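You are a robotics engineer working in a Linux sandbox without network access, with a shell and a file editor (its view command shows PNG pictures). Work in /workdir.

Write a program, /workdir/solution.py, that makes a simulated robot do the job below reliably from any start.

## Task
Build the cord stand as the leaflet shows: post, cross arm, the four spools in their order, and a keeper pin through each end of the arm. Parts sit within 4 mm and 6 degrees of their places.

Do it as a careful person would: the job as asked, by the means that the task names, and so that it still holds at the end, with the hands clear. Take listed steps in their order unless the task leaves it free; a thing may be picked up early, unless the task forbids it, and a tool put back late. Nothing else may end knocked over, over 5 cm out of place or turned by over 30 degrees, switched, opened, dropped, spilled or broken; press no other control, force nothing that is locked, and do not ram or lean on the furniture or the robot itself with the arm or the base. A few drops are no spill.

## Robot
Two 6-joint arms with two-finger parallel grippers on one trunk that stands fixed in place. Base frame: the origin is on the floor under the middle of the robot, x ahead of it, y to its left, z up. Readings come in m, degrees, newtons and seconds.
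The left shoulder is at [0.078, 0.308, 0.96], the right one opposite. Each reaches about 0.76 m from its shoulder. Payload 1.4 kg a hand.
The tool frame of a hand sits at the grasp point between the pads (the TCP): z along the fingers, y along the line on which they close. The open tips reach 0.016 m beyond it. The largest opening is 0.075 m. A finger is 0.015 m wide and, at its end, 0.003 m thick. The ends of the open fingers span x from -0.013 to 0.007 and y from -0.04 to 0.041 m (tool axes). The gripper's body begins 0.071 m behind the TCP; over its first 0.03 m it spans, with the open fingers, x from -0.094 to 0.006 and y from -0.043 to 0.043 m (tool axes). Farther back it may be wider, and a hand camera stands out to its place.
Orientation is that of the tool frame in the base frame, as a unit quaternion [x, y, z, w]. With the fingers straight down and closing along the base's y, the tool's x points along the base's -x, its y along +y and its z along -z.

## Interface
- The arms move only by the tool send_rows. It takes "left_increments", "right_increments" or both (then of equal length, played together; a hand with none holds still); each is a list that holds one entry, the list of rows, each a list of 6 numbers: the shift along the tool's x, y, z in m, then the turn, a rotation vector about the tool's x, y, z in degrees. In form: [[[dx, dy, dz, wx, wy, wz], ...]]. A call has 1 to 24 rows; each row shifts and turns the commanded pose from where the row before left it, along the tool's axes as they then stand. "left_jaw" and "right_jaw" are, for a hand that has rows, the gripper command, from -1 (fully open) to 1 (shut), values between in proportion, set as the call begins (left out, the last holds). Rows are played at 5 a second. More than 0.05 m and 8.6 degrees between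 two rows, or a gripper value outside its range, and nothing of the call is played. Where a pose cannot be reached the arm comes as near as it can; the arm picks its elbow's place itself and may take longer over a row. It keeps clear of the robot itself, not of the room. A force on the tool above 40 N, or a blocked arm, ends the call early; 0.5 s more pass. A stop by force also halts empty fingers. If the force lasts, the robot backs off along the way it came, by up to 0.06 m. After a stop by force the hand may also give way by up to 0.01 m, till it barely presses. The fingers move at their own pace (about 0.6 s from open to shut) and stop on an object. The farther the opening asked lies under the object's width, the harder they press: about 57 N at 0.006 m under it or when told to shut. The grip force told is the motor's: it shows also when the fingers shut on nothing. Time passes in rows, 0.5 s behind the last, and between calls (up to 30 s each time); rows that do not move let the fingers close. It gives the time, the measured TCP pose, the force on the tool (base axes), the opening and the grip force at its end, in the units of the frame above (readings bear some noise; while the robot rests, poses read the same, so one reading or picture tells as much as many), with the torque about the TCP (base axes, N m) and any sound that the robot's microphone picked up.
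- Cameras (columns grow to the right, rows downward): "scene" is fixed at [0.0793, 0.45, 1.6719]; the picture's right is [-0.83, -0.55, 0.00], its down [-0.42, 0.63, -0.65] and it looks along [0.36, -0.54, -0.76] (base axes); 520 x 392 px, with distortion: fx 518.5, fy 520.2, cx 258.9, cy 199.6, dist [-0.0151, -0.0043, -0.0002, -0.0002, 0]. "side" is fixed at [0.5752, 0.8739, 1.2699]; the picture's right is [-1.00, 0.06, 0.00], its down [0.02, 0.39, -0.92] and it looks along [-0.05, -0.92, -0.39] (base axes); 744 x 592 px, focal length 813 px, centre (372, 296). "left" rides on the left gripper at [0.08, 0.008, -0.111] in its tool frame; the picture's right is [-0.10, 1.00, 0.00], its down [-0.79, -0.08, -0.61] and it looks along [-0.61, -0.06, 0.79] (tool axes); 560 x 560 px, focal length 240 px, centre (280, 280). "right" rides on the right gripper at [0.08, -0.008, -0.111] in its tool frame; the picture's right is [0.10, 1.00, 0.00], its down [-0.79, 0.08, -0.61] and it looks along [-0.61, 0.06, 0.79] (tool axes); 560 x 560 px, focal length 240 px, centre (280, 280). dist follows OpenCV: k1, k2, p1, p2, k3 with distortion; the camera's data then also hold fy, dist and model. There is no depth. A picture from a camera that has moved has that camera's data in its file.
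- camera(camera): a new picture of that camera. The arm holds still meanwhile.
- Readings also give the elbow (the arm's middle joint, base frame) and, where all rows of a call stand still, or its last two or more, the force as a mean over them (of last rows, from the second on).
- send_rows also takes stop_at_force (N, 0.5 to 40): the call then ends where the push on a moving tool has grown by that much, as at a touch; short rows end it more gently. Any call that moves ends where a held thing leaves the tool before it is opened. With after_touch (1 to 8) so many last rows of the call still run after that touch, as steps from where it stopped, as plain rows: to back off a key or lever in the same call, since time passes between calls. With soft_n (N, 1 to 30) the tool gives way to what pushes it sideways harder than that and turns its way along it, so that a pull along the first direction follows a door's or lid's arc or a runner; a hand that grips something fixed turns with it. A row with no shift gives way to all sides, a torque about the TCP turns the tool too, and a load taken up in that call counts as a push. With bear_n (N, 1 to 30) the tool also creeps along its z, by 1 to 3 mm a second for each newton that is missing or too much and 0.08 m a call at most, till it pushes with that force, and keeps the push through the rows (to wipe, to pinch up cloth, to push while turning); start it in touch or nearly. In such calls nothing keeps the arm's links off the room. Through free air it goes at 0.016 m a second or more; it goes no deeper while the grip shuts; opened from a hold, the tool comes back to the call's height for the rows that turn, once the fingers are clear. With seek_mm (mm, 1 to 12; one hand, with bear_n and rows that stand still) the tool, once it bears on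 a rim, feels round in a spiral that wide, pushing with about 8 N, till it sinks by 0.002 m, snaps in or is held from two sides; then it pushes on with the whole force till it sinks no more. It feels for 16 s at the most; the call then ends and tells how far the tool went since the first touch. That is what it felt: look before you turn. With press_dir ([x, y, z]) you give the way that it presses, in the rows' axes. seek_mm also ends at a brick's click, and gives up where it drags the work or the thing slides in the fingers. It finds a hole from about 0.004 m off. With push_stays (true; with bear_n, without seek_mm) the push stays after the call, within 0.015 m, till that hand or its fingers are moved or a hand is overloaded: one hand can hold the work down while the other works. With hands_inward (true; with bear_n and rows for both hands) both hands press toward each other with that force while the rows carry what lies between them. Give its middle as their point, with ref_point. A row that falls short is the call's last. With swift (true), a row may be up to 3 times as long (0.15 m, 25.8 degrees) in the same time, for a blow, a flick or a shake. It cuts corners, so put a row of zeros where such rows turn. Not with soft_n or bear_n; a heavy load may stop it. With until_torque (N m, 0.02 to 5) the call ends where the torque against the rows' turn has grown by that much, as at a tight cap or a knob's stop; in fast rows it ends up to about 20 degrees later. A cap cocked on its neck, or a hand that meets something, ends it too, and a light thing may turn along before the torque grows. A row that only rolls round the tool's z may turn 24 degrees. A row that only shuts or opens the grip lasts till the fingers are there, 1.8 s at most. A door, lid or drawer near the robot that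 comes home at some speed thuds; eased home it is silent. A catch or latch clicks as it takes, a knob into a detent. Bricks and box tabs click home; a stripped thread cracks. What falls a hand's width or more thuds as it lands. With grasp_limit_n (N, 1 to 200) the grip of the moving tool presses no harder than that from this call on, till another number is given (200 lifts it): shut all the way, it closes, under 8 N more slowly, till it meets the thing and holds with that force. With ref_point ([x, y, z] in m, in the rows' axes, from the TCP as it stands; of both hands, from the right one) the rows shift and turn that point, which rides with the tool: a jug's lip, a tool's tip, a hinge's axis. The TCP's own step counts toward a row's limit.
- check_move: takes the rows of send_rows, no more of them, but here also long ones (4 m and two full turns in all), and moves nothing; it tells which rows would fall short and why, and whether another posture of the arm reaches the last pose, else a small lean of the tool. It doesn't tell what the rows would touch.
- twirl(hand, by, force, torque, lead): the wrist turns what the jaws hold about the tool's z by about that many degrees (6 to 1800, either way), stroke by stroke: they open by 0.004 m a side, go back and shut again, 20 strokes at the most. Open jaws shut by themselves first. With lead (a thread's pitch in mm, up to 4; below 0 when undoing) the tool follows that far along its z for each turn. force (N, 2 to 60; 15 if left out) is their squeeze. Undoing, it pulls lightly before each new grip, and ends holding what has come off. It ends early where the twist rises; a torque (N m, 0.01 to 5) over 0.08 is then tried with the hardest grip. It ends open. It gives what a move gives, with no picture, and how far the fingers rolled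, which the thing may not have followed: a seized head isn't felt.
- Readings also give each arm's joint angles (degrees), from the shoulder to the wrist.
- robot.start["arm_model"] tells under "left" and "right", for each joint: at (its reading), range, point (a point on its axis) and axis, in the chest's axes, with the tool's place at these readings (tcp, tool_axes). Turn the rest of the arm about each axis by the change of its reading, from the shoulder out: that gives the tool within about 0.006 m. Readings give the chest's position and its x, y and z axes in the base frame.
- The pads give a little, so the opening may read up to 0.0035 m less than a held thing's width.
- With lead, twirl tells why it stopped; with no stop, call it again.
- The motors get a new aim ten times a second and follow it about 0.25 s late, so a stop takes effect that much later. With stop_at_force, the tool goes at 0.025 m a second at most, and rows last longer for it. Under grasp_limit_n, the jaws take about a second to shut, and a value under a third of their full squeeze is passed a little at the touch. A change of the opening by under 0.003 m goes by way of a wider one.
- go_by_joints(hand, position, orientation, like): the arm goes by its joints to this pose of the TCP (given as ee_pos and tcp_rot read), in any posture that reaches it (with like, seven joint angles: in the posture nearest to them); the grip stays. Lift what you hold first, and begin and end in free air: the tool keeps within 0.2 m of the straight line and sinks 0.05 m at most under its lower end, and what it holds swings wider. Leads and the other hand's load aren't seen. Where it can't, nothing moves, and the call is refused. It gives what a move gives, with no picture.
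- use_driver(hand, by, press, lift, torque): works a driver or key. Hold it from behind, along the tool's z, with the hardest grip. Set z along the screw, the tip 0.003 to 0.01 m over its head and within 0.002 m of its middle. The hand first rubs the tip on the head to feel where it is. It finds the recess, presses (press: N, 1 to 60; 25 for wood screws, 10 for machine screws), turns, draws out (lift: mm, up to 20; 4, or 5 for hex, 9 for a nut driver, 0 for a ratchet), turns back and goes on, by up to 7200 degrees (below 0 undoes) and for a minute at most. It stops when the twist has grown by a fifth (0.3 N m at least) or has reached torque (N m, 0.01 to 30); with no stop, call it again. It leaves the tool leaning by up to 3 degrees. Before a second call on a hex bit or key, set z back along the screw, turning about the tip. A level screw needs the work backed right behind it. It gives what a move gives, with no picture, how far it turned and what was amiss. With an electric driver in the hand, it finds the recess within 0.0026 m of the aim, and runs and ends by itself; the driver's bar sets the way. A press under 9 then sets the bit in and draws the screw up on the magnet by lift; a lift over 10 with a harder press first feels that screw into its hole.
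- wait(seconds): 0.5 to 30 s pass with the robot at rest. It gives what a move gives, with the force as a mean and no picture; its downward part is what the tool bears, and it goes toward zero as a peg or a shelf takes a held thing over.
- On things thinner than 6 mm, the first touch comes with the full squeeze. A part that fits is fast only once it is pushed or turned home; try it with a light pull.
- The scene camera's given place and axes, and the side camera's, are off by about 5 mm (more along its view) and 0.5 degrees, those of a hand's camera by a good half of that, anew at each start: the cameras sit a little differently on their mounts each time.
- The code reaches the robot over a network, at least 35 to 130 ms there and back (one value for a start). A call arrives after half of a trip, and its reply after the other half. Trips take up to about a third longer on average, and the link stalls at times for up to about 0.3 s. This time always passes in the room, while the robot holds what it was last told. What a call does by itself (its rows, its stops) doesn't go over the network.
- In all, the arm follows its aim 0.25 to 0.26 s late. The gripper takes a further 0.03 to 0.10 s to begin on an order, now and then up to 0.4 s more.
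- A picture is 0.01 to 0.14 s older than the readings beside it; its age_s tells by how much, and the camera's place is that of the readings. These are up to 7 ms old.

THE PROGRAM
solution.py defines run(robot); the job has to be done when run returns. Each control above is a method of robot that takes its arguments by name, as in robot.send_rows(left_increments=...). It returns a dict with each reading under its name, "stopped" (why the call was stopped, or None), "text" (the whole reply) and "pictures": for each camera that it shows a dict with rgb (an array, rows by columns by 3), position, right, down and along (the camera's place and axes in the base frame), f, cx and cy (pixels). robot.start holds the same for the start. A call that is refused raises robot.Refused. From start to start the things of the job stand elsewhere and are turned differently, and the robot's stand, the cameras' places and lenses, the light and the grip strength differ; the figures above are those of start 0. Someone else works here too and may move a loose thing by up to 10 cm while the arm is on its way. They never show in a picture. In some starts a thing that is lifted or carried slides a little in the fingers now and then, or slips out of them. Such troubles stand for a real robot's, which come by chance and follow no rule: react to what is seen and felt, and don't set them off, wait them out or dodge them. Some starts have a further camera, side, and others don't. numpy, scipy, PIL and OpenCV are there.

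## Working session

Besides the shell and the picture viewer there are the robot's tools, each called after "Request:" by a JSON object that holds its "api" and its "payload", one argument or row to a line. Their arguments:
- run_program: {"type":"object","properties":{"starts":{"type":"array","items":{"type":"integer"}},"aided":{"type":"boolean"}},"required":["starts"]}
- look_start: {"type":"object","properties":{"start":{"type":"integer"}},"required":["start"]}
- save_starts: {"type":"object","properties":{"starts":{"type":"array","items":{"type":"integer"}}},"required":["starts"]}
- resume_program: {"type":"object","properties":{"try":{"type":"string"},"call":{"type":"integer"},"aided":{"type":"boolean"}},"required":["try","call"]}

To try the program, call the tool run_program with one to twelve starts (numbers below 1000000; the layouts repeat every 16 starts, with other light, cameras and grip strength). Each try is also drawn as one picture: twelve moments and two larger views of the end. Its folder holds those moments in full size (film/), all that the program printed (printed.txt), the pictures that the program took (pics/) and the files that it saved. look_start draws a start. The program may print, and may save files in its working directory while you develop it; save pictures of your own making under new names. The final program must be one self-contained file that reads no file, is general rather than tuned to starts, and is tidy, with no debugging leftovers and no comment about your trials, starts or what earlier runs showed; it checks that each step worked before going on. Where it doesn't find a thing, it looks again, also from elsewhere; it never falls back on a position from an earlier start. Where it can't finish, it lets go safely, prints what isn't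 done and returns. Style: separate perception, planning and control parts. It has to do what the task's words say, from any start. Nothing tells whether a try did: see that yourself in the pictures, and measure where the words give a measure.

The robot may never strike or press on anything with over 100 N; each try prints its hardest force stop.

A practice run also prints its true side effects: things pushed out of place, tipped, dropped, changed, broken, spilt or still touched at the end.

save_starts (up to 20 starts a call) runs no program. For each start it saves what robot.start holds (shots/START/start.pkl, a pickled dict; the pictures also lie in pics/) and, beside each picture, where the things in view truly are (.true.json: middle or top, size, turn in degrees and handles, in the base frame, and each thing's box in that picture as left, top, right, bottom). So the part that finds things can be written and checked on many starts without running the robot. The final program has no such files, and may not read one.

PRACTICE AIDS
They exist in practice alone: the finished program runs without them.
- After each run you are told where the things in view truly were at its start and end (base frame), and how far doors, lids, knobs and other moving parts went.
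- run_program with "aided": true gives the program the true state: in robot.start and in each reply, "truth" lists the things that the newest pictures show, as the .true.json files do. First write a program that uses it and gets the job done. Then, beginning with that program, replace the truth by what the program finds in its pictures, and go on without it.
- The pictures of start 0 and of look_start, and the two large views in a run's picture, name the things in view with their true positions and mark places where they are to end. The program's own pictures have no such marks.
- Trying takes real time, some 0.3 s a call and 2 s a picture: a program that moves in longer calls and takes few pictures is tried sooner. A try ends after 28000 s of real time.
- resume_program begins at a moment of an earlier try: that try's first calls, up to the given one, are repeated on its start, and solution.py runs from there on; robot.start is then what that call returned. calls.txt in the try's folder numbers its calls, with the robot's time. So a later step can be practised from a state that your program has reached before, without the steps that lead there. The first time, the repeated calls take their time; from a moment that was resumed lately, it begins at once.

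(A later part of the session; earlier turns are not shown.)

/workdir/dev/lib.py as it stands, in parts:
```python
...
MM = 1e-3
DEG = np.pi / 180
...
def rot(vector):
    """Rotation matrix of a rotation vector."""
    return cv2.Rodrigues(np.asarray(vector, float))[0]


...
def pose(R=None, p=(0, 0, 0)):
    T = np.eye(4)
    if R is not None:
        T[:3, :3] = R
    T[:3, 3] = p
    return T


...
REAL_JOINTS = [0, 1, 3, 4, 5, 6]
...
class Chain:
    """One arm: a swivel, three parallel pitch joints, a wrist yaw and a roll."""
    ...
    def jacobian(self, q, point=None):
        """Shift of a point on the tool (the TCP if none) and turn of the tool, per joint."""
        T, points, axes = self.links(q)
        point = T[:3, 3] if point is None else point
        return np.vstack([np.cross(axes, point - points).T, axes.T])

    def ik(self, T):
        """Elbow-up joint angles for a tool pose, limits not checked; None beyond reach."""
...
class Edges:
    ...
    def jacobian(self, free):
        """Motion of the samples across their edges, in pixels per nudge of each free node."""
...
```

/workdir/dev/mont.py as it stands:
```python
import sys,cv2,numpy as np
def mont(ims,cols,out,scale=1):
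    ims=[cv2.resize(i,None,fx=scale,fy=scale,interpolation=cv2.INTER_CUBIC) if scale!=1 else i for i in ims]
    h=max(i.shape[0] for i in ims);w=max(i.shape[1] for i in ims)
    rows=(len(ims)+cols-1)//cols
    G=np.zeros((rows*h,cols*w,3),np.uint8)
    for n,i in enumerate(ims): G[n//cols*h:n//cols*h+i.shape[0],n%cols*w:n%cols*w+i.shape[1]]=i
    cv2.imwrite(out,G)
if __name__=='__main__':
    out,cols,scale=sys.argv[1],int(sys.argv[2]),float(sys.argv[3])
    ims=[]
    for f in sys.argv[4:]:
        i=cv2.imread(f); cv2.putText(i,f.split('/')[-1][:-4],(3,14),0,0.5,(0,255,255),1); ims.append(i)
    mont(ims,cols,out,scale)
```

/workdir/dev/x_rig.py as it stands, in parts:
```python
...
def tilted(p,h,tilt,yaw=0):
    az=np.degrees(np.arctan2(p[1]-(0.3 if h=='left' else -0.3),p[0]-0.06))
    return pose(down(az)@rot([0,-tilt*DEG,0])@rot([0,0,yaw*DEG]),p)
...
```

Request:
{"api": "run_program", "payload": {
  "starts": [17,18],
  "aided": true
}}

```text
start 17: the program crashed; ended at 147 s after 59 calls; force stops 0; side effects: none; picture: runs/006_start17/film.png
truly, at the start (base frame, m): stand post middle [0.4, -0.175, 0.811], turned -90.0 degrees; cross arm middle [0.527, -0.272, 0.768], turned -85.0 degrees; black cord spool middle [0.328, -0.045, 0.764], turned 109.0 degrees; red cord spool middle [0.309, 0.096, 0.764], turned -125.0 degrees; green cord spool middle [0.572, 0.036, 0.773], turned -27.0 degrees; blue cord spool middle [0.345, 0.257, 0.769], turned 22.0 degrees; keeper pin middle [0.423, -0.221, 0.756], turned 45.0 degrees; keeper pin middle [0.319, -0.268, 0.759], turned 45.0 degrees; stand foot middle [0.435, -0.025, 0.767], turned -90.0 degrees; blue work board middle [0.475, -0.025, 0.756], turned -90.0 degrees
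truly, at the end (base frame, m): stand post middle [0.4, -0.175, 0.811], turned -90.0 degrees; cross arm middle [0.527, -0.272, 0.768], turned -85.0 degrees; black cord spool middle [0.328, -0.045, 0.764], turned 109.0 degrees; red cord spool middle [0.309, 0.096, 0.764], turned -125.0 degrees; green cord spool middle [0.572, 0.036, 0.773], turned -27.0 degrees; blue cord spool middle [0.345, 0.257, 0.769], turned 22.0 degrees; keeper pin middle [0.423, -0.221, 0.756], turned 45.0 degrees; keeper pin middle [0.319, -0.268, 0.759], turned 45.0 degrees; stand foot middle [0.435, -0.025, 0.767], turned -90.0 degrees; blue work board middle [0.475, -0.025, 0.756], turned -90.0 degrees; cord stand leaflet middle [0.831, -0.081, 0.873], turned -109.0 degrees
-0.72  1.32  1.09  0.98] 100.2
kick 1 to 0.75           [ 0.97  1.72 -0.64  1.22  1.31  1.31] [ 0.93  1.8  -0.72  1.32  1.29  1.08] 101.8
kick 1 to 0.90           [ 1.07  1.72 -0.64  1.22  1.51  1.51] [ 0.93  1.8  -0.82  1.42  1.29  1.08] 103.3
reset                    [ 0.07  0.12  0.86 -0.28  0.31  0.31] [ 0.23  0.    0.78 -0.18  0.39  0.18] 106.3
kick 2 to 0.15           [ 0.67  2.02 -0.34  0.72  0.91  1.01] [ 0.53  2.3  -0.92  1.22  0.99  0.88] 107.9
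kick 2 to 0.30           [ 0.77  2.12 -0.54  1.12  1.21  1.21] [ 0.83  2.3  -1.02  1.62  1.19  1.08] 109.4
kick 2 to 0.45           [ 0.77  2.12 -0.54  1.22  1.21  1.31] [ 1.03  2.3  -1.02  1.62  1.39  1.28] 111.0
kick 2 to 0.60           [ 0.87  2.42 -0.84  1.52  1.51  1.51] [ 1.23  2.3  -1.02  1.82  1.59  1.58] 112.6
kick 2 to 0.75           [ 0.97  2.52 -1.04  1.72  1.51  1.61] [ 1.33  2.4  -1.02  1.82  1.79  1.78] 114.2
kick 2 to 0.90           [ 1.07  2.52 -1.24  2.02  1.71  1.81] [ 1.43  2.8  -1.52  2.02  1.89  1.78] 115.7
dither 0                 [0.17 0.12 0.06 0.02 0.11 0.01] [ 0.03 -0.1   0.38  0.32 -0.01 -0.12] 120.9
dither 0.2               [0.47 0.02 0.06 0.42 0.41 0.21] [0.43 0.5  0.28 0.12 0.39 0.18] 126.1
dither 0.4               [ 0.37  0.42 -0.14  0.52  0.51  0.31] [ 0.43  0.8  -0.42  0.42  0.59  0.28] 131.3
dither 0.1               [0.27 0.32 0.06 0.62 0.31 0.21] [ 0.23  0.1   0.08  0.32  0.29 -0.02] 136.4
dither -0.3              [-0.03  0.02  0.76 -0.48 -0.09 -0.29] [ 0.03  0.1   0.18 -0.08 -0.01 -0.22] 141.6
dither 0                 [ 0.47 -0.18  0.46 -0.08  0.51  0.21] [ 0.13  0.7   0.08  0.02  0.19 -0.02] 146.8
Traceback (most recent call last):
  File "solution.py", line 282, in run
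    both(seq+[alt*tgt]*3); show(f'fast dither {tgt}')
    ~~~~^^^^^^^^^^^^^^^^^
  File "solution.py", line 257, in both
    return g.call('send_rows',**kw,**k)
           ~~~~~~^^^^^^^^^^^^^^^^^^^^^^
  File "solution.py", line 205, in call
    r=getattr(s.robot,name)(**k); s.log.append((name,dict(k,qc={h:T.copy() for h,T in s.qc.items()}),r))
Refused: row 2 steps farther than a row can; nothing moved

start 18: the program crashed; ended at 146 s after 59 calls; force stops 0; side effects: none; picture: runs/006_start18/film.png
truly, at the start (base frame, m): stand post middle [0.4, -0.125, 0.811], turned -90.0 degrees; cross arm middle [0.311, -0.123, 0.759], turned 100.0 degrees; black cord spool middle [0.392, 0.332, 0.774], turned 139.0 degrees; red cord spool middle [0.311, 0.187, 0.764], turned -2.0 degrees; green cord spool middle [0.59, 0.294, 0.773], turned -86.0 degrees; blue cord spool middle [0.305, 0.109, 0.764], turned 158.0 degrees; keeper pin middle [0.329, 0.048, 0.759], turned 105.0 degrees; keeper pin middle [0.329, -0.322, 0.759], turned 54.0 degrees; stand foot middle [0.435, 0.025, 0.767], turned -90.0 degrees; blue work board middle [0.475, 0.025, 0.756], turned -90.0 degrees
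truly, at the end (base frame, m): stand post middle [0.4, -0.125, 0.811], turned -90.0 degrees; cross arm middle [0.311, -0.123, 0.759], turned 100.0 degrees; black cord spool middle [0.392, 0.332, 0.774], turned 139.0 degrees; red cord spool middle [0.311, 0.187, 0.764], turned -2.0 degrees; green cord spool middle [0.59, 0.294, 0.773], turned -86.0 degrees; blue cord spool middle [0.305, 0.109, 0.764], turned 158.0 degrees; keeper pin middle [0.329, 0.048, 0.759], turned 105.0 degrees; keeper pin middle [0.329, -0.322, 0.759], turned 54.0 degrees; stand foot middle [0.435, 0.025, 0.767], turned -90.0 degrees; blue work board middle [0.475, 0.025, 0.756], turned -90.0 degrees; cord stand leaflet middle [0.85, -0.018, 0.873], turned -75.0 degrees
  1.18  1.09  1.08] 99.7
kick 1 to 0.75           [ 0.97  1.74 -0.39  1.15  1.1   1.31] [ 1.14  2.01 -0.69  1.18  1.39  1.18] 101.5
kick 1 to 0.90           [ 1.27  2.04 -0.69  1.25  1.4   1.41] [ 1.24  2.01 -0.79  1.28  1.59  1.28] 103.0
reset                    [ 0.17  0.64  0.51 -0.05  0.2   0.01] [ 0.14  0.21  0.71 -0.02  0.29  0.18] 106.0
kick 2 to 0.15           [ 0.57  2.24 -0.39  0.75  0.7   0.81] [ 0.64  2.21 -0.49  0.98  0.99  0.88] 107.6
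kick 2 to 0.30           [ 0.67  2.34 -0.69  1.25  0.9   1.01] [ 0.74  2.31 -0.79  1.28  1.19  1.18] 109.1
kick 2 to 0.45           [ 0.67  2.44 -0.79  1.35  1.    1.11] [ 0.84  2.51 -0.99  1.38  1.39  1.38] 110.7
kick 2 to 0.60           [ 0.87  2.64 -0.99  1.55  1.2   1.31] [ 1.14  2.61 -1.09  1.58  1.49  1.38] 112.2
kick 2 to 0.75           [ 1.07  2.74 -1.09  1.65  1.4   1.41] [ 1.14  2.81 -1.19  1.78  1.59  1.58] 113.8
kick 2 to 0.90           [ 1.27  3.04 -1.59  1.85  1.5   1.61] [ 1.24  3.01 -1.29  1.78  1.79  1.78] 115.4
dither 0                 [ 0.07  0.14  0.11 -0.15  0.1  -0.09] [ 0.14  0.21  0.31 -0.02  0.09 -0.22] 120.5
dither 0.2               [0.17 0.34 0.41 0.05 0.3  0.21] [0.14 0.21 0.11 0.08 0.39 0.18] 125.7
dither 0.4               [0.57 0.44 0.11 0.35 0.7  0.41] [ 0.54  0.71 -0.09  0.18  0.79  0.48] 130.9
dither 0.1               [ 0.17  0.04  0.41 -0.15  0.3   0.01] [ 0.14 -0.09  0.51 -0.02  0.29  0.08] 136.0
dither -0.3              [-0.23 -0.16  0.91 -0.55 -0.1  -0.19] [-0.26 -0.29  0.71 -0.32 -0.11 -0.32] 141.2
dither 0                 [ 0.17 -0.06  0.61  0.05  0.2   0.01] [-0.06  0.41  0.51 -0.12  0.09 -0.22] 146.4
Traceback (most recent call last):
  File "solution.py", line 282, in run
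    both(seq+[alt*tgt]*3); show(f'fast dither {tgt}')
    ~~~~^^^^^^^^^^^^^^^^^
  File "solution.py", line 257, in both
    return g.call('send_rows',**kw,**k)
           ~~~~~~^^^^^^^^^^^^^^^^^^^^^^
  File "solution.py", line 205, in call
    r=getattr(s.robot,name)(**k); s.log.append((name,dict(k,qc={h:T.copy() for h,T in s.qc.items()}),r))
Refused: row 2 steps farther than a row can; nothing moved
```

```bash
cd /workdir; head -62 runs/006_start17/printed.txt; head -42 runs/006_start18/printed.txt; python - <<'EOF'
import pickle
s=pickle.load(open('shots/1/start.pkl','rb'))
print({k:v for k,v in s.items() if k not in('pictures','text','truth','arm_model')})
print({k:v for k,v in s['pictures']['left'].items() if k!='rgb'})
EOF
```

```text
appr 3 2 1.0             [-0.13  0.22  0.76 -0.48  0.21  0.31] [0.13 0.3  0.28 0.12 0.19 0.28] 7.5
appr 3 2 -1.0            [ 0.17 -0.38 -0.04  0.42  0.01 -0.19] [ 0.03 -0.1  -0.12  0.02 -0.01 -0.12] 10.2
appr 3 6 1.0             [-0.03  0.42  0.46 -0.28 -0.09  0.31] [-0.07  0.2   0.68 -0.08 -0.11  0.08] 13.8
appr 3 6 -1.0            [ 0.27  0.02 -0.14  0.32 -0.09  0.01] [-0.17  0.    0.08 -0.18 -0.41 -0.32] 17.4
appr 1.5 1 1.0           [-0.03  0.42  0.56 -0.08  0.01  0.21] [ 0.23  0.2   0.78 -0.18  0.49  0.18] 20.0
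appr 1.5 1 -1.0          [ 0.17 -0.48  0.16  0.22 -0.19  0.01] [-0.27  0.   -0.42  0.22 -0.41 -0.52] 22.5
appr 1.5 4 1.0           [-0.23  0.32  0.36  0.22 -0.09  0.11] [ 0.13  0.4   0.48 -0.18  0.19  0.38] 25.7
appr 1.5 4 -1.0          [ 0.17 -0.08 -0.14  0.22 -0.09 -0.19] [-0.07 -0.1   0.18 -0.18 -0.11  0.08] 28.9
appr 0.8 1 1.0           [-0.03  0.22  0.86 -0.28  0.01  0.21] [ 0.13  0.3   0.58  0.02  0.39 -0.02] 31.5
appr 0.8 1 -1.0          [ 0.27  0.02 -0.34  0.02  0.11 -0.09] [ 0.23 -0.2   0.18  0.02  0.19 -0.02] 34.0
appr 3 2 1.0             [ 0.07  0.12  0.96 -0.48  0.11  0.21] [-0.07  0.5   0.48 -0.28 -0.01 -0.02] 36.8
appr 3 2 -1.0            [ 0.17 -0.18  0.06 -0.08  0.01 -0.29] [ 0.03  0.    0.18 -0.18  0.09 -0.02] 39.6
appr 3 6 1.0             [ 0.07  0.22  0.86 -0.18  0.31  0.61] [ 0.23  0.1   0.68 -0.08  0.29  0.38] 43.2
appr 3 6 -1.0            [ 0.07 -0.28  0.16  0.22 -0.19 -0.29] [ 0.03 -0.3   0.28  0.02 -0.11 -0.32] 46.7
appr 1.5 1 1.0           [-0.03  0.22  0.66  0.02 -0.09  0.01] [ 0.13  0.    0.88 -0.18  0.29  0.18] 49.3
appr 1.5 1 -1.0          [ 0.17 -0.28  0.06  0.22 -0.09 -0.29] [ 0.23 -0.3   0.08  0.12  0.19 -0.22] 51.9
appr 1.5 4 1.0           [-0.03  0.12  0.66  0.12  0.01  0.21] [ 0.13  0.2   0.58 -0.18  0.39  0.28] 55.1
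appr 1.5 4 -1.0          [ 0.37 -0.18  0.06  0.12  0.01 -0.09] [ 0.33 -0.3   0.18 -0.08  0.29 -0.02] 58.2
appr 0.8 1 1.0           [-0.03  0.42  0.46  0.02 -0.09  0.11] [ 0.23  0.4   0.58 -0.18  0.49  0.28] 60.8
appr 0.8 1 -1.0          [ 0.17  0.02 -0.34  0.32 -0.09  0.11] [ 0.13 -0.1   0.08 -0.18  0.09 -0.12] 63.5
wait                     [ 0.07  0.02 -0.34  0.32 -0.09  0.11] [ 0.03 -0.1   0.08 -0.18  0.09 -0.12] 66.1
reset                    [-0.03  0.12  0.76 -0.08  0.31  0.21] [ 0.23  0.2   1.08 -0.68  0.29  0.18] 69.1
kick 0 to 0.15           [ 0.17  0.22  0.66 -0.08  0.41  0.41] [ 0.23  0.5   0.48 -0.08  0.49  0.18] 70.6
kick 0 to 0.30           [0.47 0.52 0.16 0.42 1.01 0.61] [0.53 0.6  0.38 0.02 0.69 0.38] 72.2
kick 0 to 0.45           [0.57 0.62 0.16 0.42 1.01 0.61] [0.53 0.6  0.28 0.02 0.69 0.48] 73.8
kick 0 to 0.60           [ 0.77  1.02 -0.64  1.02  1.01  1.01] [ 0.73  1.   -0.12  0.42  0.99  0.58] 75.3
kick 0 to 0.75           [ 0.77  1.02 -0.64  1.02  1.01  1.01] [ 0.83  1.   -0.22  0.52  1.09  0.68] 76.9
kick 0 to 0.90           [ 1.17  1.22 -0.64  1.02  1.61  1.51] [ 0.83  1.2  -0.42  0.82  0.99  0.98] 78.5
reset                    [0.07 0.22 0.76 0.02 0.21 0.51] [ 0.33  0.3   0.68 -0.18  0.39  0.28] 81.5
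kick 0.5 to 0.15         [0.47 0.62 0.46 0.32 0.61 0.71] [ 0.43  0.8  -0.02  0.52  0.49  0.48] 83.0
kick 0.5 to 0.30         [ 0.47  0.72 -0.04  0.62  0.81  0.81] [ 0.73  0.8  -0.12  0.72  0.89  0.68] 84.6
kick 0.5 to 0.45         [ 0.67  1.12 -0.14  0.92  0.91  1.01] [ 0.73  0.9  -0.12  0.72  0.89  0.98] 86.2
kick 0.5 to 0.60         [ 0.77  1.12 -0.24  0.92  0.91  1.11] [ 0.93  1.3  -0.52  1.02  1.19  0.98] 87.8
kick 0.5 to 0.75         [ 0.97  1.32 -0.84  1.32  1.21  1.21] [ 1.03  1.5  -0.62  1.22  1.29  1.18] 89.3
kick 0.5 to 0.90         [ 1.17  1.62 -0.84  1.42  1.51  1.61] [ 1.13  1.8  -1.02  1.42  1.39  1.38] 90.9
reset                    [0.37 0.42 0.16 0.22 0.61 0.41] [ 0.23  0.2   0.38  0.22  0.19 -0.12] 93.9
kick 1 to 0.15           [ 0.67  1.32 -0.54  0.82  0.91  0.81] [ 0.63  1.2  -0.12  0.72  0.79  0.58] 95.5
kick 1 to 0.30           [ 0.77  1.42 -0.54  1.22  0.91  0.91] [ 0.73  1.2  -0.22  0.92  0.89  0.88] 97.0
kick 1 to 0.45           [ 0.77  1.52 -0.64  1.22  1.11  1.01] [ 0.83  1.5  -0.62  1.12  1.09  0.98] 98.6
kick 1 to 0.60           [ 0.97  1.62 -0.64  1.22  1.21  1.21] [ 0.83  1.7  -0.72  1.32  1.09  0.98] 100.2
kick 1 to 0.75           [ 0.97  1.72 -0.64  1.22  1.31  1.31] [ 0.93  1.8  -0.72  1.32  1.29  1.08] 101.8
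kick 1 to 0.90           [ 1.07  1.72 -0.64  1.22  1.51  1.51] [ 0.93  1.8  -0.82  1.42  1.29  1.08] 103.3
reset                    [ 0.07  0.12  0.86 -0.28  0.31  0.31] [ 0.23  0.    0.78 -0.18  0.39  0.18] 106.3
kick 2 to 0.15           [ 0.67  2.02 -0.34  0.72  0.91  1.01] [ 0.53  2.3  -0.92  1.22  0.99  0.88] 107.9
kick 2 to 0.30           [ 0.77  2.12 -0.54  1.12  1.21  1.21] [ 0.83  2.3  -1.02  1.62  1.19  1.08] 109.4
kick 2 to 0.45           [ 0.77  2.12 -0.54  1.22  1.21  1.31] [ 1.03  2.3  -1.02  1.62  1.39  1.28] 111.0
kick 2 to 0.60           [ 0.87  2.42 -0.84  1.52  1.51  1.51] [ 1.23  2.3  -1.02  1.82  1.59  1.58] 112.6
kick 2 to 0.75           [ 0.97  2.52 -1.04  1.72  1.51  1.61] [ 1.33  2.4  -1.02  1.82  1.79  1.78] 114.2
kick 2 to 0.90           [ 1.07  2.52 -1.24  2.02  1.71  1.81] [ 1.43  2.8  -1.52  2.02  1.89  1.78] 115.7
dither 0                 [0.17 0.12 0.06 0.02 0.11 0.01] [ 0.03 -0.1   0.38  0.32 -0.01 -0.12] 120.9
dither 0.2               [0.47 0.02 0.06 0.42 0.41 0.21] [0.43 0.5  0.28 0.12 0.39 0.18] 126.1
dither 0.4               [ 0.37  0.42 -0.14  0.52  0.51  0.31] [ 0.43  0.8  -0.42  0.42  0.59  0.28] 131.3
dither 0.1               [0.27 0.32 0.06 0.62 0.31 0.21] [ 0.23  0.1   0.08  0.32  0.29 -0.02] 136.4
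dither -0.3              [-0.03  0.02  0.76 -0.48 -0.09 -0.29] [ 0.03  0.1   0.18 -0.08 -0.01 -0.22] 141.6
dither 0                 [ 0.47 -0.18  0.46 -0.08  0.51  0.21] [ 0.13  0.7   0.08  0.02  0.19 -0.02] 146.8
Traceback (most recent call last):
  File "solution.py", line 282, in run
    both(seq+[alt*tgt]*3); show(f'fast dither {tgt}')
appr 3 2 1.0             [ 0.07  0.44  0.61 -0.25  0.2   0.11] [-0.06  0.31  0.61 -0.02 -0.11  0.08] 7.4
appr 3 2 -1.0            [ 0.07 -0.16  0.01  0.05  0.2  -0.19] [-0.16 -0.19 -0.39  0.48 -0.21 -0.12] 10.2
appr 3 6 1.0             [-0.03  0.44  0.51 -0.15 -0.1   0.11] [ 0.04  0.61  0.51 -0.12  0.19 -0.02] 13.8
appr 3 6 -1.0            [ 0.27 -0.26  0.11 -0.05  0.1   0.01] [-0.16  0.11 -0.49  0.38 -0.41 -0.32] 17.3
appr 1.5 1 1.0           [ 0.17  0.64  0.51 -0.15  0.    0.11] [0.14 0.31 0.61 0.18 0.19 0.18] 19.9
appr 1.5 1 -1.0          [-0.13 -0.36  0.31 -0.15  0.1  -0.19] [-0.06 -0.29 -0.09  0.28 -0.01 -0.12] 22.4
appr 1.5 4 1.0           [ 0.07  0.14  1.11 -0.45  0.1   0.21] [0.24 0.41 0.51 0.18 0.29 0.28] 25.6
appr 1.5 4 -1.0          [ 0.17 -0.36  0.41 -0.25  0.1  -0.09] [ 0.04 -0.09 -0.19  0.18 -0.11 -0.22] 28.8
appr 0.8 1 1.0           [-0.03  0.54  0.41  0.05 -0.1   0.21] [ 0.04  0.41  0.61 -0.12  0.19  0.08] 31.4
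appr 0.8 1 -1.0          [ 0.07 -0.46  0.11  0.15 -0.1  -0.09] [ 0.04 -0.49  0.11  0.08  0.19 -0.02] 33.9
appr 3 2 1.0             [ 0.07  0.34  0.81 -0.35  0.    0.21] [-0.16  0.11  0.91 -0.12 -0.21 -0.22] 36.7
appr 3 2 -1.0            [ 0.27 -0.36  0.01  0.25  0.1  -0.09] [ 0.14 -0.39  0.21 -0.02  0.29 -0.02] 39.5
appr 3 6 1.0             [-0.03  0.54  0.61 -0.15 -0.1   0.11] [ 0.34  0.31  0.81 -0.22  0.39  0.28] 43.0
appr 3 6 -1.0            [ 0.07 -0.16  0.21 -0.15  0.3  -0.09] [ 0.14 -0.19  0.11 -0.22  0.19 -0.02] 46.6
appr 1.5 1 1.0           [ 0.07  0.44  0.81 -0.45  0.    0.01] [ 0.34  0.51  1.01 -0.32  0.49 -0.02] 49.1
appr 1.5 1 -1.0          [ 0.07 -0.16 -0.09  0.15  0.   -0.09] [ 0.24 -0.69  0.21 -0.02  0.29  0.18] 51.7
appr 1.5 4 1.0           [ 0.07  0.64  0.51 -0.15  0.1   0.21] [ 0.14  0.41  0.41 -0.02  0.19  0.38] 54.9
appr 1.5 4 -1.0          [ 0.07 -0.06  0.01 -0.15  0.   -0.19] [ 0.04 -0.19 -0.09  0.28 -0.11 -0.02] 58.2
appr 0.8 1 1.0           [0.07 0.74 0.41 0.05 0.2  0.21] [0.14 0.51 0.51 0.08 0.19 0.18] 60.8
appr 0.8 1 -1.0          [ 0.07 -0.26  0.21 -0.15  0.   -0.09] [ 0.14 -0.59  0.31 -0.32  0.19  0.08] 63.3
wait                     [ 0.07 -0.36  0.31 -0.15  0.   -0.09] [ 0.14 -0.59  0.41 -0.32  0.19  0.08] 65.9
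reset                    [ 0.07  0.54  0.61 -0.15  0.2   0.11] [-0.06  0.41  0.71 -0.12  0.09  0.18] 68.8
kick 0 to 0.15           [ 0.17  0.54  0.61 -0.15  0.2   0.21] [ 0.24  0.41  0.61 -0.12  0.19  0.38] 70.4
kick 0 to 0.30           [0.27 0.84 0.31 0.25 0.3  0.31] [0.54 0.71 0.41 0.18 0.79 0.48] 72.0
kick 0 to 0.45           [0.37 0.84 0.21 0.25 0.3  0.31] [0.54 0.71 0.41 0.18 0.89 0.58] 73.5
kick 0 to 0.60           [0.57 0.84 0.21 0.25 0.4  0.61] [0.74 0.71 0.41 0.18 0.99 0.68] 75.1
kick 0 to 0.75           [ 0.77  1.14 -0.09  0.65  0.7   1.11] [ 0.94  1.21 -0.29  0.88  1.09  0.98] 76.6
kick 0 to 0.90           [ 0.87  1.24 -0.09  0.65  0.8   1.21] [ 0.94  1.31 -0.29  0.88  1.09  0.98] 78.2
reset                    [-0.03  0.34  0.81 -0.35  0.1   0.11] [0.14 0.31 0.71 0.08 0.19 0.18] 81.2
kick 0.5 to 0.15         [0.37 1.04 0.11 0.35 0.4  0.51] [0.34 0.91 0.31 0.38 0.49 0.38] 82.7
kick 0.5 to 0.30         [0.37 1.14 0.01 0.55 0.4  0.61] [0.54 1.01 0.01 0.58 0.69 0.38] 84.3
kick 0.5 to 0.45         [ 0.67  1.34 -0.29  0.85  0.8   0.71] [ 0.54  1.31 -0.19  0.68  0.79  0.58] 85.8
kick 0.5 to 0.60         [ 0.77  1.44 -0.39  1.05  0.9   0.81] [ 0.84  1.31 -0.29  1.08  1.09  0.88] 87.4
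kick 0.5 to 0.75         [ 0.87  1.44 -0.79  1.15  0.9   1.01] [ 0.94  1.41 -0.49  1.18  1.29  0.98] 89.0
kick 0.5 to 0.90         [ 0.87  1.84 -0.79  1.15  0.9   1.11] [ 0.94  1.81 -0.79  1.28  1.29  1.18] 90.5
reset                    [ 0.07  0.44  0.51 -0.15  0.1   0.11] [0.24 0.61 0.31 0.28 0.39 0.18] 93.5
kick 1 to 0.15           [ 0.37  1.54 -0.09  0.45  0.5   0.51] [0.64 1.41 0.01 0.58 0.99 0.58] 95.0
kick 1 to 0.30           [ 0.57  1.54 -0.19  0.85  0.7   0.81] [ 0.74  1.51 -0.19  0.78  0.99  0.88] 96.6
kick 1 to 0.45           [ 0.87  1.54 -0.29  0.85  1.    0.91] [ 0.84  1.61 -0.39  0.88  1.09  0.98] 98.2
kick 1 to 0.60           [ 0.87  1.64 -0.29  0.95  1.1   1.21] [ 0.94  2.01 -0.69  1.18  1.09  1.08] 99.7
kick 1 to 0.75           [ 0.97  1.74 -0.39  1.15  1.1   1.31] [ 1.14  2.01 -0.69  1.18  1.39  1.18] 101.5
kick 1 to 0.90           [ 1.27  2.04 -0.69  1.25  1.4   1.41] [ 1.24  2.01 -0.79  1.28  1.59  1.28] 103.0
{'stopped': None, 'clock': 0.0, 'left_ee_pos': [0.2704, 0.0405, 0.9713], 'left_tcp_rot': [0.004, 1.0, -0.003, 0.005], 'left_wrist_force': [-0.2, 1.2, -0.1], 'left_ft_torque': [0.0, 0.04, -0.01], 'left_grip_width': 0.075, 'left_grasp_force': 0.1, 'left_joint angles': [45.7, 19.7, 0.0, 83.4, 76.4, 90.2, 45.2], 'left_elbow': [0.1359, 0.2221, 1.2089], 'right_ee_pos': [0.3364, -0.2053, 0.9697], 'right_tcp_rot': [-0.004, 1.0, 0.006, 0.002], 'right_wrist_force': [0.8, -0.9, -0.2], 'right_ft_torque': [0.0, -0.02, 0.0], 'right_grip_width': 0.075, 'right_grasp_force': 0.1, 'right_joint angles': [16.2, 13.2, 0.0, 92.1, 74.3, 89.4, 15.8], 'right_elbow': [0.137, -0.2769, 1.2168], 'chest position': [0.0, -0.0, 0.9602], 'chest axes': [[1.0, 0.0, 0.0], [0.0, 1.0, 0.0], [0.0, 0.0, 1.0]]}
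{'position': array([0.1892, 0.0489, 1.0817]), 'right': array([ 0.1072,  0.9943, -0.0038]), 'down': array([ 0.7806, -0.0819,  0.6195]), 'along': array([ 0.6157, -0.0693, -0.7849]), 'f': 240.4, 'cx': 280.0, 'cy': 280.0, 'age_s': 0.122}
```

```bash
cd /workdir; cat > dev/an8.py <<'EOF'
import sys,pickle,re; sys.path.insert(0,'dev')
from lib import *
np.set_printoptions(precision=2,suppress=True,linewidth=200)
s=pickle.load(open('shots/1/start.pkl','rb')); K={h:Chain(s,h) for h in('left','right')}
exec(open('dev/x_rig.py').read())
U=np.repeat([MM,DEG],3)
for run in('17','18'):
    rows=[l for l in open(f'runs/006_start{run}/printed.txt') if l.startswith('appr')]
    for hi,(h,y) in enumerate((('left',.15),('right',-.15))):
        q0=K[h].ik(tilted([.44,y,.96],h,35)); J=K[h].jacobian(q0)
        A=np.array([[float(x) for x in re.findall(r'\[(.*?)\]',l)[hi].split()] for l in rows])
        for sgn in(0,1):
            B=A[sgn::2]; X=((B-B.mean(0))*DEG)@J.T/U
            print(run,h,sgn,'mean',B.mean(0),'sd q',B.std(0),'sd cart',X.std(0))
            if run=='17' and h=='right': print(X)
EOF
python dev/an8.py
```

```text
17 left 0 mean [-0.04  0.27  0.66 -0.14  0.03  0.23] sd q [0.08 0.11 0.19 0.23 0.13 0.15] sd cart [0.73 0.55 0.52 0.07 0.15 0.18]
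17 left 1 mean [ 0.2  -0.18 -0.05  0.2  -0.06 -0.13] sd q [0.08 0.17 0.18 0.14 0.09 0.14] sd cart [0.86 0.62 0.61 0.09 0.15 0.09]
17 right 0 mean [ 0.12  0.26  0.6  -0.12  0.26  0.2 ] sd q [0.1  0.14 0.16 0.11 0.19 0.14] sd cart [0.68 0.45 0.61 0.15 0.07 0.09]
[[ 0.37  0.51  1.26  0.11  0.   -0.02]
 [-0.35 -0.54 -0.15  0.2   0.14  0.12]
 [-0.58 -0.12 -0.59 -0.21 -0.02 -0.01]
 [ 0.57  0.67 -0.11  0.16  0.02 -0.1 ]
 [-0.25 -0.61 -0.4  -0.28  0.06  0.12]
 [ 1.36 -0.26 -0.61  0.1  -0.    0.15]
 [-0.79  0.59  0.52  0.09 -0.01 -0.05]
 [-0.96 -0.41  0.15 -0.02 -0.05  0.01]
 [ 0.39 -0.11  0.64 -0.   -0.15 -0.13]
 [ 0.24  0.28 -0.72 -0.15  0.   -0.09]]
17 right 1 mean [ 0.05 -0.14  0.07 -0.04 -0.02 -0.16] sd q [0.18 0.12 0.19 0.14 0.23 0.17] sd cart [0.85 0.53 0.84 0.13 0.09 0.15]
[[ 0.64  0.1   0.79  0.05 -0.08 -0.06]
 [ 0.67 -0.34 -0.76  0.21  0.09  0.13]
 [ 1.67 -0.88  1.59  0.14 -0.04  0.2 ]
 [ 0.19 -0.37 -0.7   0.19  0.09 -0.26]
 [-0.97  0.46 -0.37 -0.13  0.07 -0.06]
 [ 0.17 -0.31 -1.37 -0.05  0.1  -0.2 ]
 [-1.11 -0.44 -0.31 -0.06  0.1   0.16]
 [-0.85  0.34  0.74 -0.2  -0.07  0.11]
 [-0.76  0.99  0.48 -0.13 -0.15 -0.01]
 [ 0.36  0.44 -0.08 -0.03 -0.11 -0.02]]
18 left 0 mean [ 0.05  0.49  0.63 -0.2   0.03  0.15] sd q [0.06 0.16 0.21 0.17 0.11 0.07] sd cart [0.43 0.38 0.52 0.1  0.13 0.09]
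18 left 1 mean [ 0.1  -0.26  0.13 -0.03  0.08 -0.11] sd q [0.11 0.12 0.15 0.16 0.11 0.06] sd cart [0.57 0.8  0.63 0.1  0.04 0.1 ]
18 right 0 mean [ 0.12  0.39  0.65 -0.05  0.18  0.12] sd q [0.15 0.13 0.19 0.16 0.2  0.17] sd cart [0.64 0.65 0.97 0.17 0.09 0.11]
18 right 1 mean [ 0.04 -0.3  -0.03  0.11  0.03 -0.06] sd q [0.13 0.23 0.25 0.25 0.22 0.14] sd cart [0.57 0.48 0.75 0.09 0.21 0.13]
```

```bash
cd /workdir; cat > dev/an9.py <<'EOF'
import sys,pickle,re; sys.path.insert(0,'dev')
from lib import *
np.set_printoptions(precision=2,suppress=True,linewidth=200)
L=pickle.load(open('runs/005_start1/log.pkl','rb'))+pickle.load(open('runs/004_start1/log.pkl','rb'))[1:]; K={h:Chain(L[0][2],h) for h in('left','right')}
X=[];Y=[]
for n,k,r in L[1:]:
    if n!='send_rows': continue
    h='left' if 'left_increments' in k else 'right'
    rows=np.array(k[h+'_increments'][0])
    if len(rows)<4 or np.abs(rows[-3:]).max()>1e-9: continue
    q=np.array(r[h+'_joint angles'])[REAL_JOINTS]*DEG; qc=k['qc'][h]
    if qc.shape!=(6,): qc=K[h].ik(qc)
    tau=K[h].jacobian(q).T@np.r_[r[h+'_wrist_force'],r[h+'_ft_torque']]
    X.append(q-qc);Y.append(tau)
    if len(X)<24: print(h[0],(q-qc)/DEG,tau,r[h+'_wrist_force'])
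X=np.array(X);Y=np.array(Y)
for j in range(6):
    A=np.c_[X[:,j],np.ones(len(X))]; c=np.linalg.lstsq(A,Y[:,j],rcond=None)[0]; print(j,c,np.std(A@c-Y[:,j]).round(3),np.std(Y[:,j]).round(3))
EOF
python dev/an9.py
```

```text
l [ 0.42  1.21 -0.71  0.4   0.4   0.6 ] [ 0.07 -0.2  -0.9  -0.58  0.01  0.02] [2.7, 0.8, 1.1]
r [-0.09 -1.32  0.77  0.73 -0.57 -0.42] [ 0.17  0.38  0.85  0.61 -0.09 -0.  ] [-2.3, -1.3, -0.2]
r [ 0.43 -0.97  0.15 -0.17 -0.48 -0.37] [-0.11  0.29  0.62  0.52  0.   -0.04] [-1.6, -1.4, 0.0]
r [-0.05 -1.57  0.66 -0.03  0.42  0.48] [-0.09 -0.17  0.13  0.25 -0.02  0.05] [-0.6, -0.7, 0.7]
r [ 0.33 -0.92 -0.17  0.21  0.41 -0.31] [-0.02 -0.39 -0.07  0.05 -0.02  0.03] [-0.7, -0.5, 1.0]
r [ 0.33 -1.2   0.92 -0.42 -0.34 -0.26] [-0.44  0.14  0.51  0.37  0.17 -0.09] [-1.3, -1.7, -0.3]
r [ 0.25 -0.61 -0.59  1.   -0.29 -0.16] [ 0.19 -0.31 -0.23 -0.04 -0.1   0.04] [-0.5, 0.3, 1.0]
r [ 0.4  -0.69  1.2  -1.16  0.75  0.41] [ 0.33  0.21  0.74  0.41 -0.12  0.06] [-2.1, 0.1, -0.5]
r [-0.18 -0.71  0.82 -0.56 -0.65 -0.37] [-0.11  0.06  0.73  0.5   0.03 -0.06] [-2.3, -1.1, 0.0]
r [-0.09 -1.15  1.3   0.34  0.3   0.31] [ 0.07  0.38  0.87  0.54 -0.01  0.05] [-2.3, 0.1, -0.2]
r [ 0.54 -1.13  1.2  -0.38 -0.29 -0.38] [-0.09  0.04  0.76  0.6   0.06 -0.09] [-3.0, 0.4, 0.6]
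r [-0.11 -1.17  1.03 -0.46  0.5   0.29] [-0.16  0.4   0.94  0.71  0.09 -0.01] [-3.0, -0.5, 0.0]
r [-0.28 -0.88  0.01  0.01 -0.39 -0.44] [ 0.25 -0.04  0.08  0.08 -0.08 -0.02] [-0.4, 0.6, 0.3]
r [ 0.04 -0.59  0.52 -0.78  0.43  0.35] [-0.17  0.07  0.33  0.19  0.14 -0.04] [-0.9, -0.6, 0.1]
r [ 0.41 -1.43  1.52 -0.62  0.23 -0.38] [-0.03  0.26  1.06  0.86  0.04 -0.11] [-3.7, -0.5, 0.5]
r [-0.04 -0.81  0.19 -0.12  0.1   0.63] [ 0.17 -0.25 -0.05  0.07 -0.02  0.01] [-0.6, 0.0, 0.8]
r [ 0.31 -0.87  1.03 -0.44 -0.49 -0.31] [-0.13  0.34  0.76  0.52  0.05 -0.07] [-1.4, -1.7, -0.1]
r [ 0.38  0.75 -0.2  -0.95  0.7   0.79] [ 0.12 -0.09 -0.6  -0.54 -0.08  0.06] [2.0, 0.2, 0.2]
l [ 0.01 -0.94  0.73  0.2  -0.38 -0.26] [-0.06  0.09  0.26  0.2   0.    0.05] [-0.8, 0.2, 0.0]
l [ 0.01 -0.63 -0.62  1.35 -0.17  0.36] [ 0.06  0.07  0.5   0.58 -0.05  0.05] [-2.4, 1.1, 0.5]
l [ 0.27 -0.83 -0.18  0.37 -0.09 -0.46] [ 0.36 -0.05  0.27  0.23 -0.17 -0.01] [-1.3, -0.9, 0.7]
l [-0.27 -1.27  0.85 -0.18  0.5   0.33] [-0.36  0.36  0.53  0.3   0.14 -0.02] [-0.5, 1.5, -0.5]
l [-0.14 -1.49  0.6   0.99 -0.17  0.69] [-0.01 -0.06  0.29  0.29 -0.01  0.04] [-1.1, 0.9, 0.4]
0 [ 4.5  -0.01] 0.19 0.191
1 [-7.64 -0.05] 0.211 0.227
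2 [34.01  0.08] 0.291 0.476
3 [-2.14  0.3 ] 0.34 0.34
4 [ 0.42 -0.  ] 0.082 0.082
5 [ 4.18 -0.01] 0.042 0.052
```

```bash
cd /workdir; python - <<'EOF'
import cv2,numpy as np,sys
sys.path.insert(0,'dev')
from mont import mont
ims=[]
for f in('053_right','092_left'):
    i=cv2.imread(f'runs/005_start1/pics/{f}.png')[230:480,70:490]
    i=np.uint8(255*(i/255.)**0.5); ims.append(cv2.resize(i,None,fx=4,fy=4,interpolation=cv2.INTER_CUBIC))
mont(ims,1,'v/a.png')
EOF
```

```text
(no output)
```

View /workdir/v/a.png

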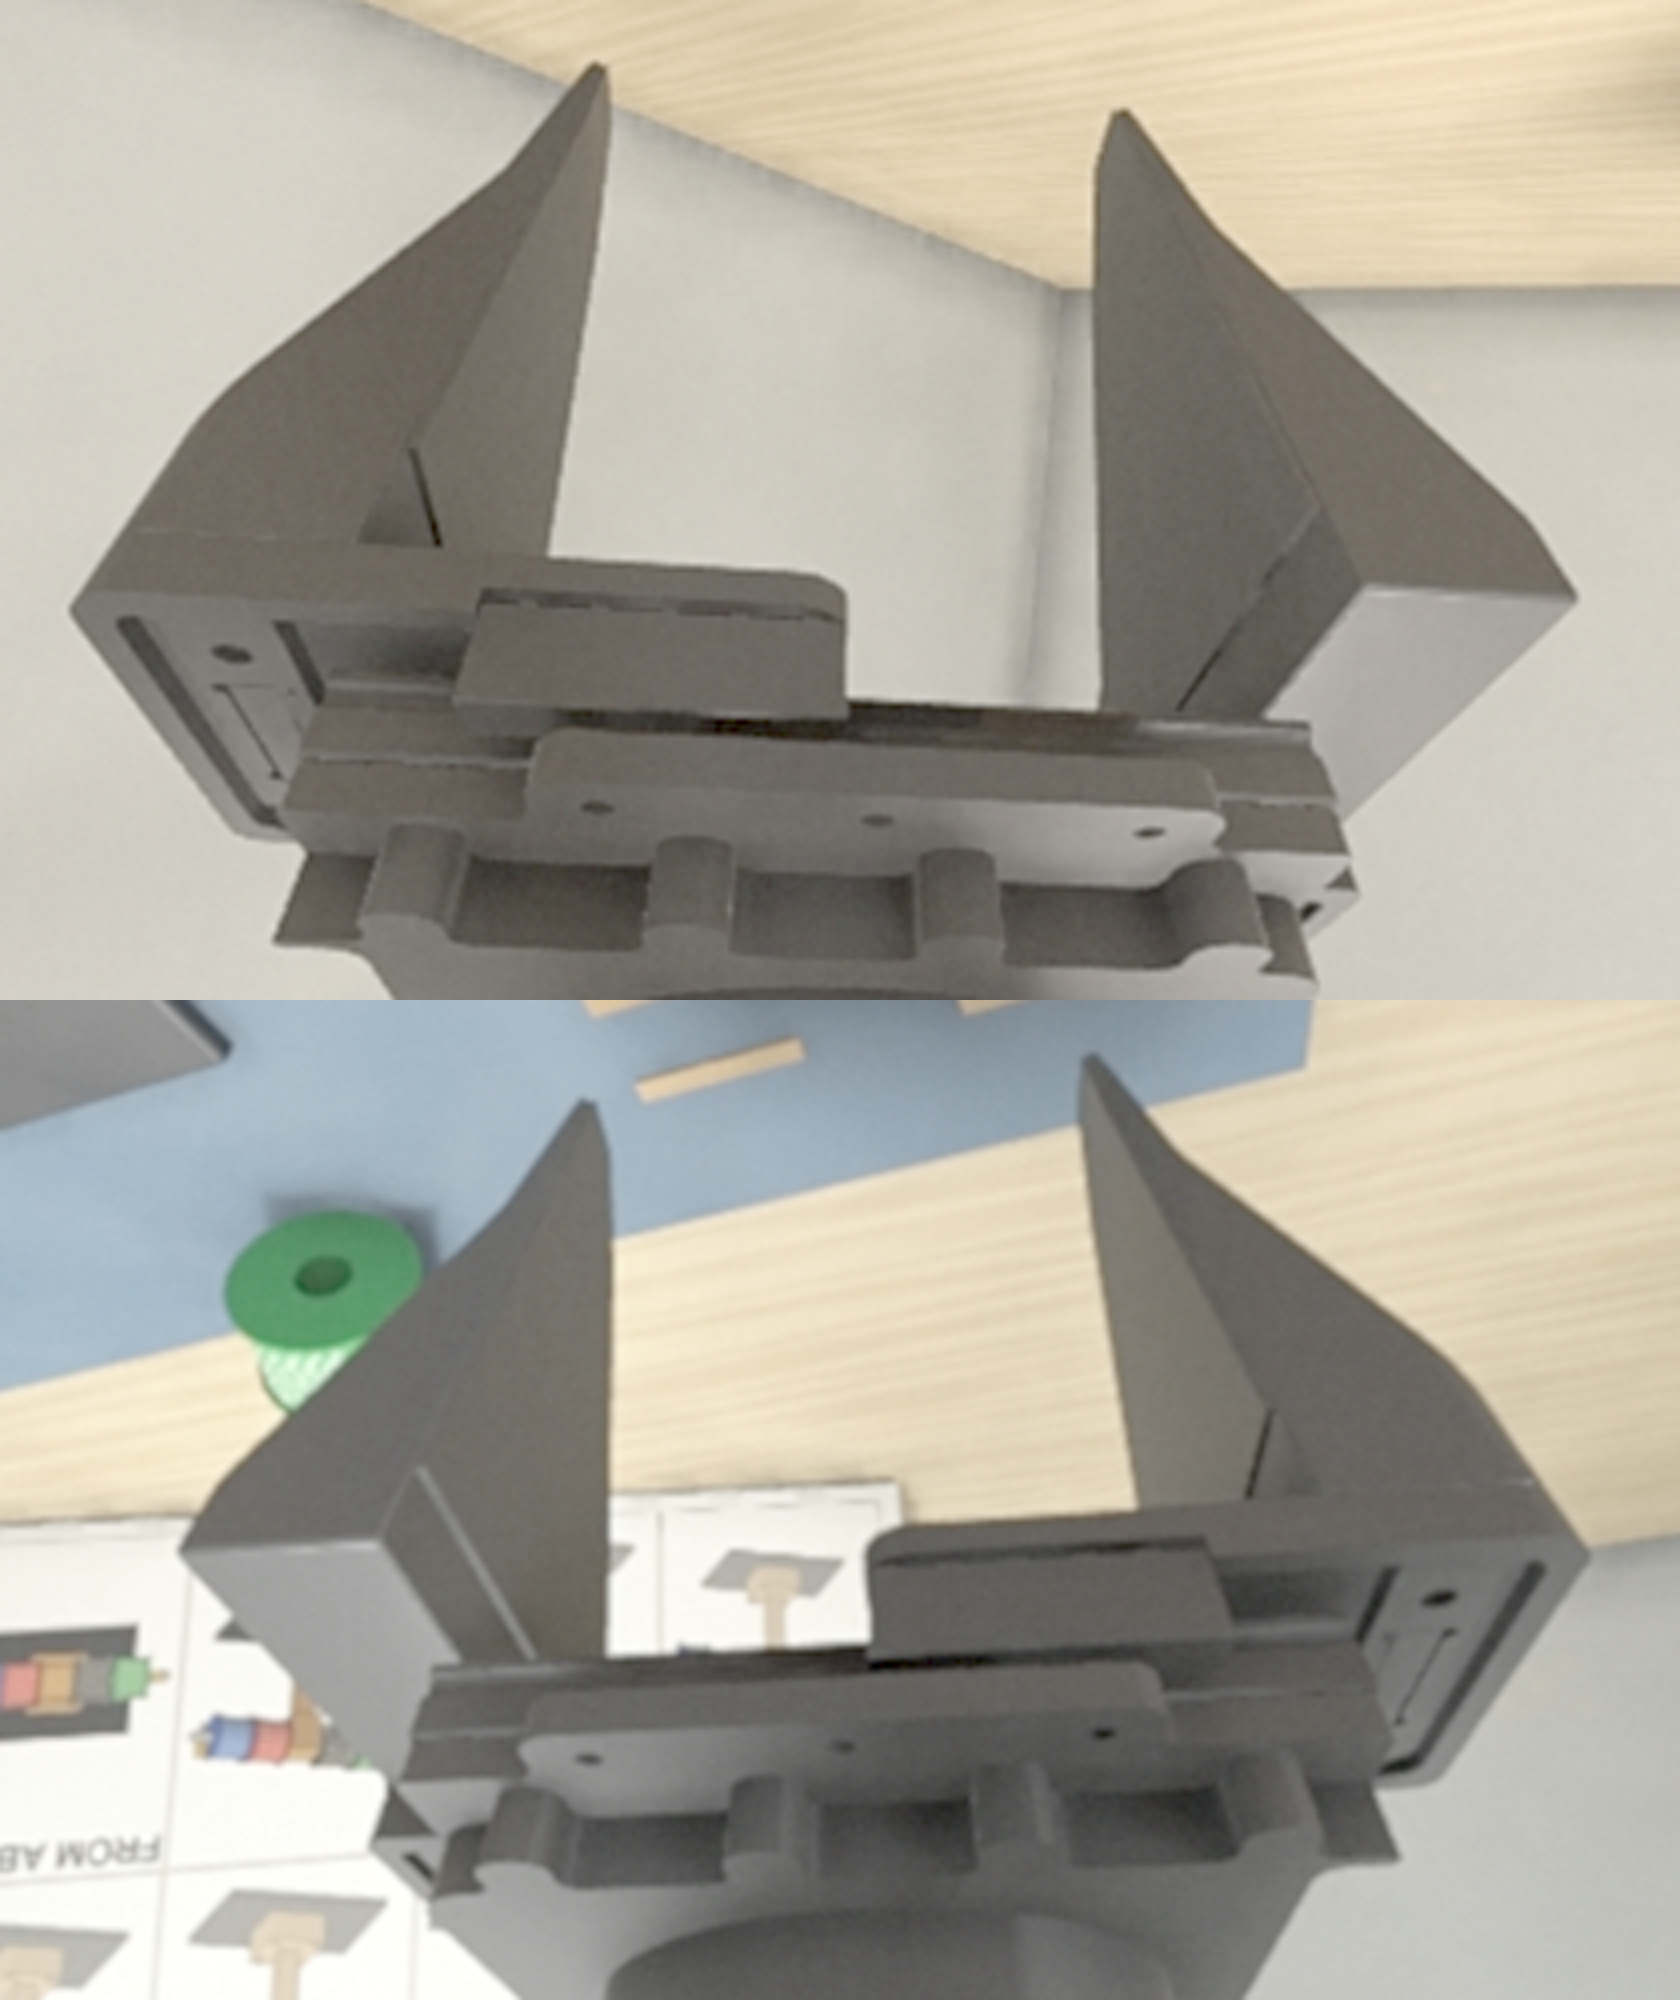

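```bash
cd /workdir; cat > dev/an10.py <<'EOF'
import sys,pickle,re; sys.path.insert(0,'dev')
from lib import *
from mont import mont
np.set_printoptions(precision=1,suppress=True,linewidth=200)
MOUNT={'left':pose(rot(np.array([-28.42,-31.32,91.75])*DEG),[.080,.008,-.1117]),'right':pose(rot(np.array([-30.6,-27.7,81.1])*DEG),[.080,-.008,-.1117])}
pts={'right':dict(A=[(606,64),(610,110),(548,555),(412,448),(358,541)],B=[(1113,110),(1096,175),(1102,705),(1316,508),(1365,586),(1180,708)]),
 'left':dict(A=[(595,104),(610,155),(607,655),(420,466),(380,545),(535,655)],B=[(1085,55),(1079,100),(1139,507),(1272,408),(1320,492)])}
for h in pts:
    M=MOUNT[h]
    for k,y in(('A',-.0375),('B',.0375)):
        P=(np.array(pts[h][k])+.5)/4-.5+[70,230]; r=np.c_[(P-279.5)/240.4,np.ones(len(P))]@M[:3,:3].T
        print(h,k,(M[:3,3]+r*((y-M[1,3])/r[:,1:2]))[:,[0,2]]*1000)
ims=[]
for h in('left','right'):
  for s in range(16):
    p=pickle.load(open(f'shots/{s}/start.pkl','rb'))['pictures'][h]; print(p['f'],end=' ')
    i=p['rgb'][225:305,190:380,::-1].copy(); i=cv2.resize(i,None,fx=2.5,fy=2.5,interpolation=cv2.INTER_CUBIC)
    for x,y in((219,247),(350,258)) if h=='right' else((217,256),(343,245)): cv2.circle(i,(int((x-190)*2.5),int((y-225)*2.5)),2,(0,0,255),-1)
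    ims.append(i)
mont(ims,4,'v/a.png')
EOF
python dev/an10.py
```

```text
right A [[ -0.1  22.9]
 [ -9.4  23.9]
 [-48.7 -33.5]
 [ 10.3 -60.2]
 [ 12.7 -70.5]]
right B [[ 11.2   3. ]
 [  0.8   1.6]
 [-41.8 -54.4]
 [ 16.  -64.9]
 [ 17.5 -72.7]
 [-19.5 -64.8]]
left A [[  4.5  15.5]
 [ -5.2  15.5]
 [-49.6 -43.8]
 [ 10.7 -56.7]
 [ 11.6 -65.5]
 [-25.3 -56.1]]
left B [[  6.4  14.5]
 [ -2.7  16.6]
 [-36.2 -34. ]
 [ 14.7 -59.4]
 [ 16.2 -68.6]]
240.4 240.4 240.4 240.4 240.4 240.4 240.4 240.4 240.4 240.4 240.4 240.4 240.4 240.4 240.4 240.4 240.4 240.4 240.4 240.4 240.4 240.4 240.4 240.4 240.4 240.4 240.4 240.4 240.4 240.4 240.4 240.4 
```

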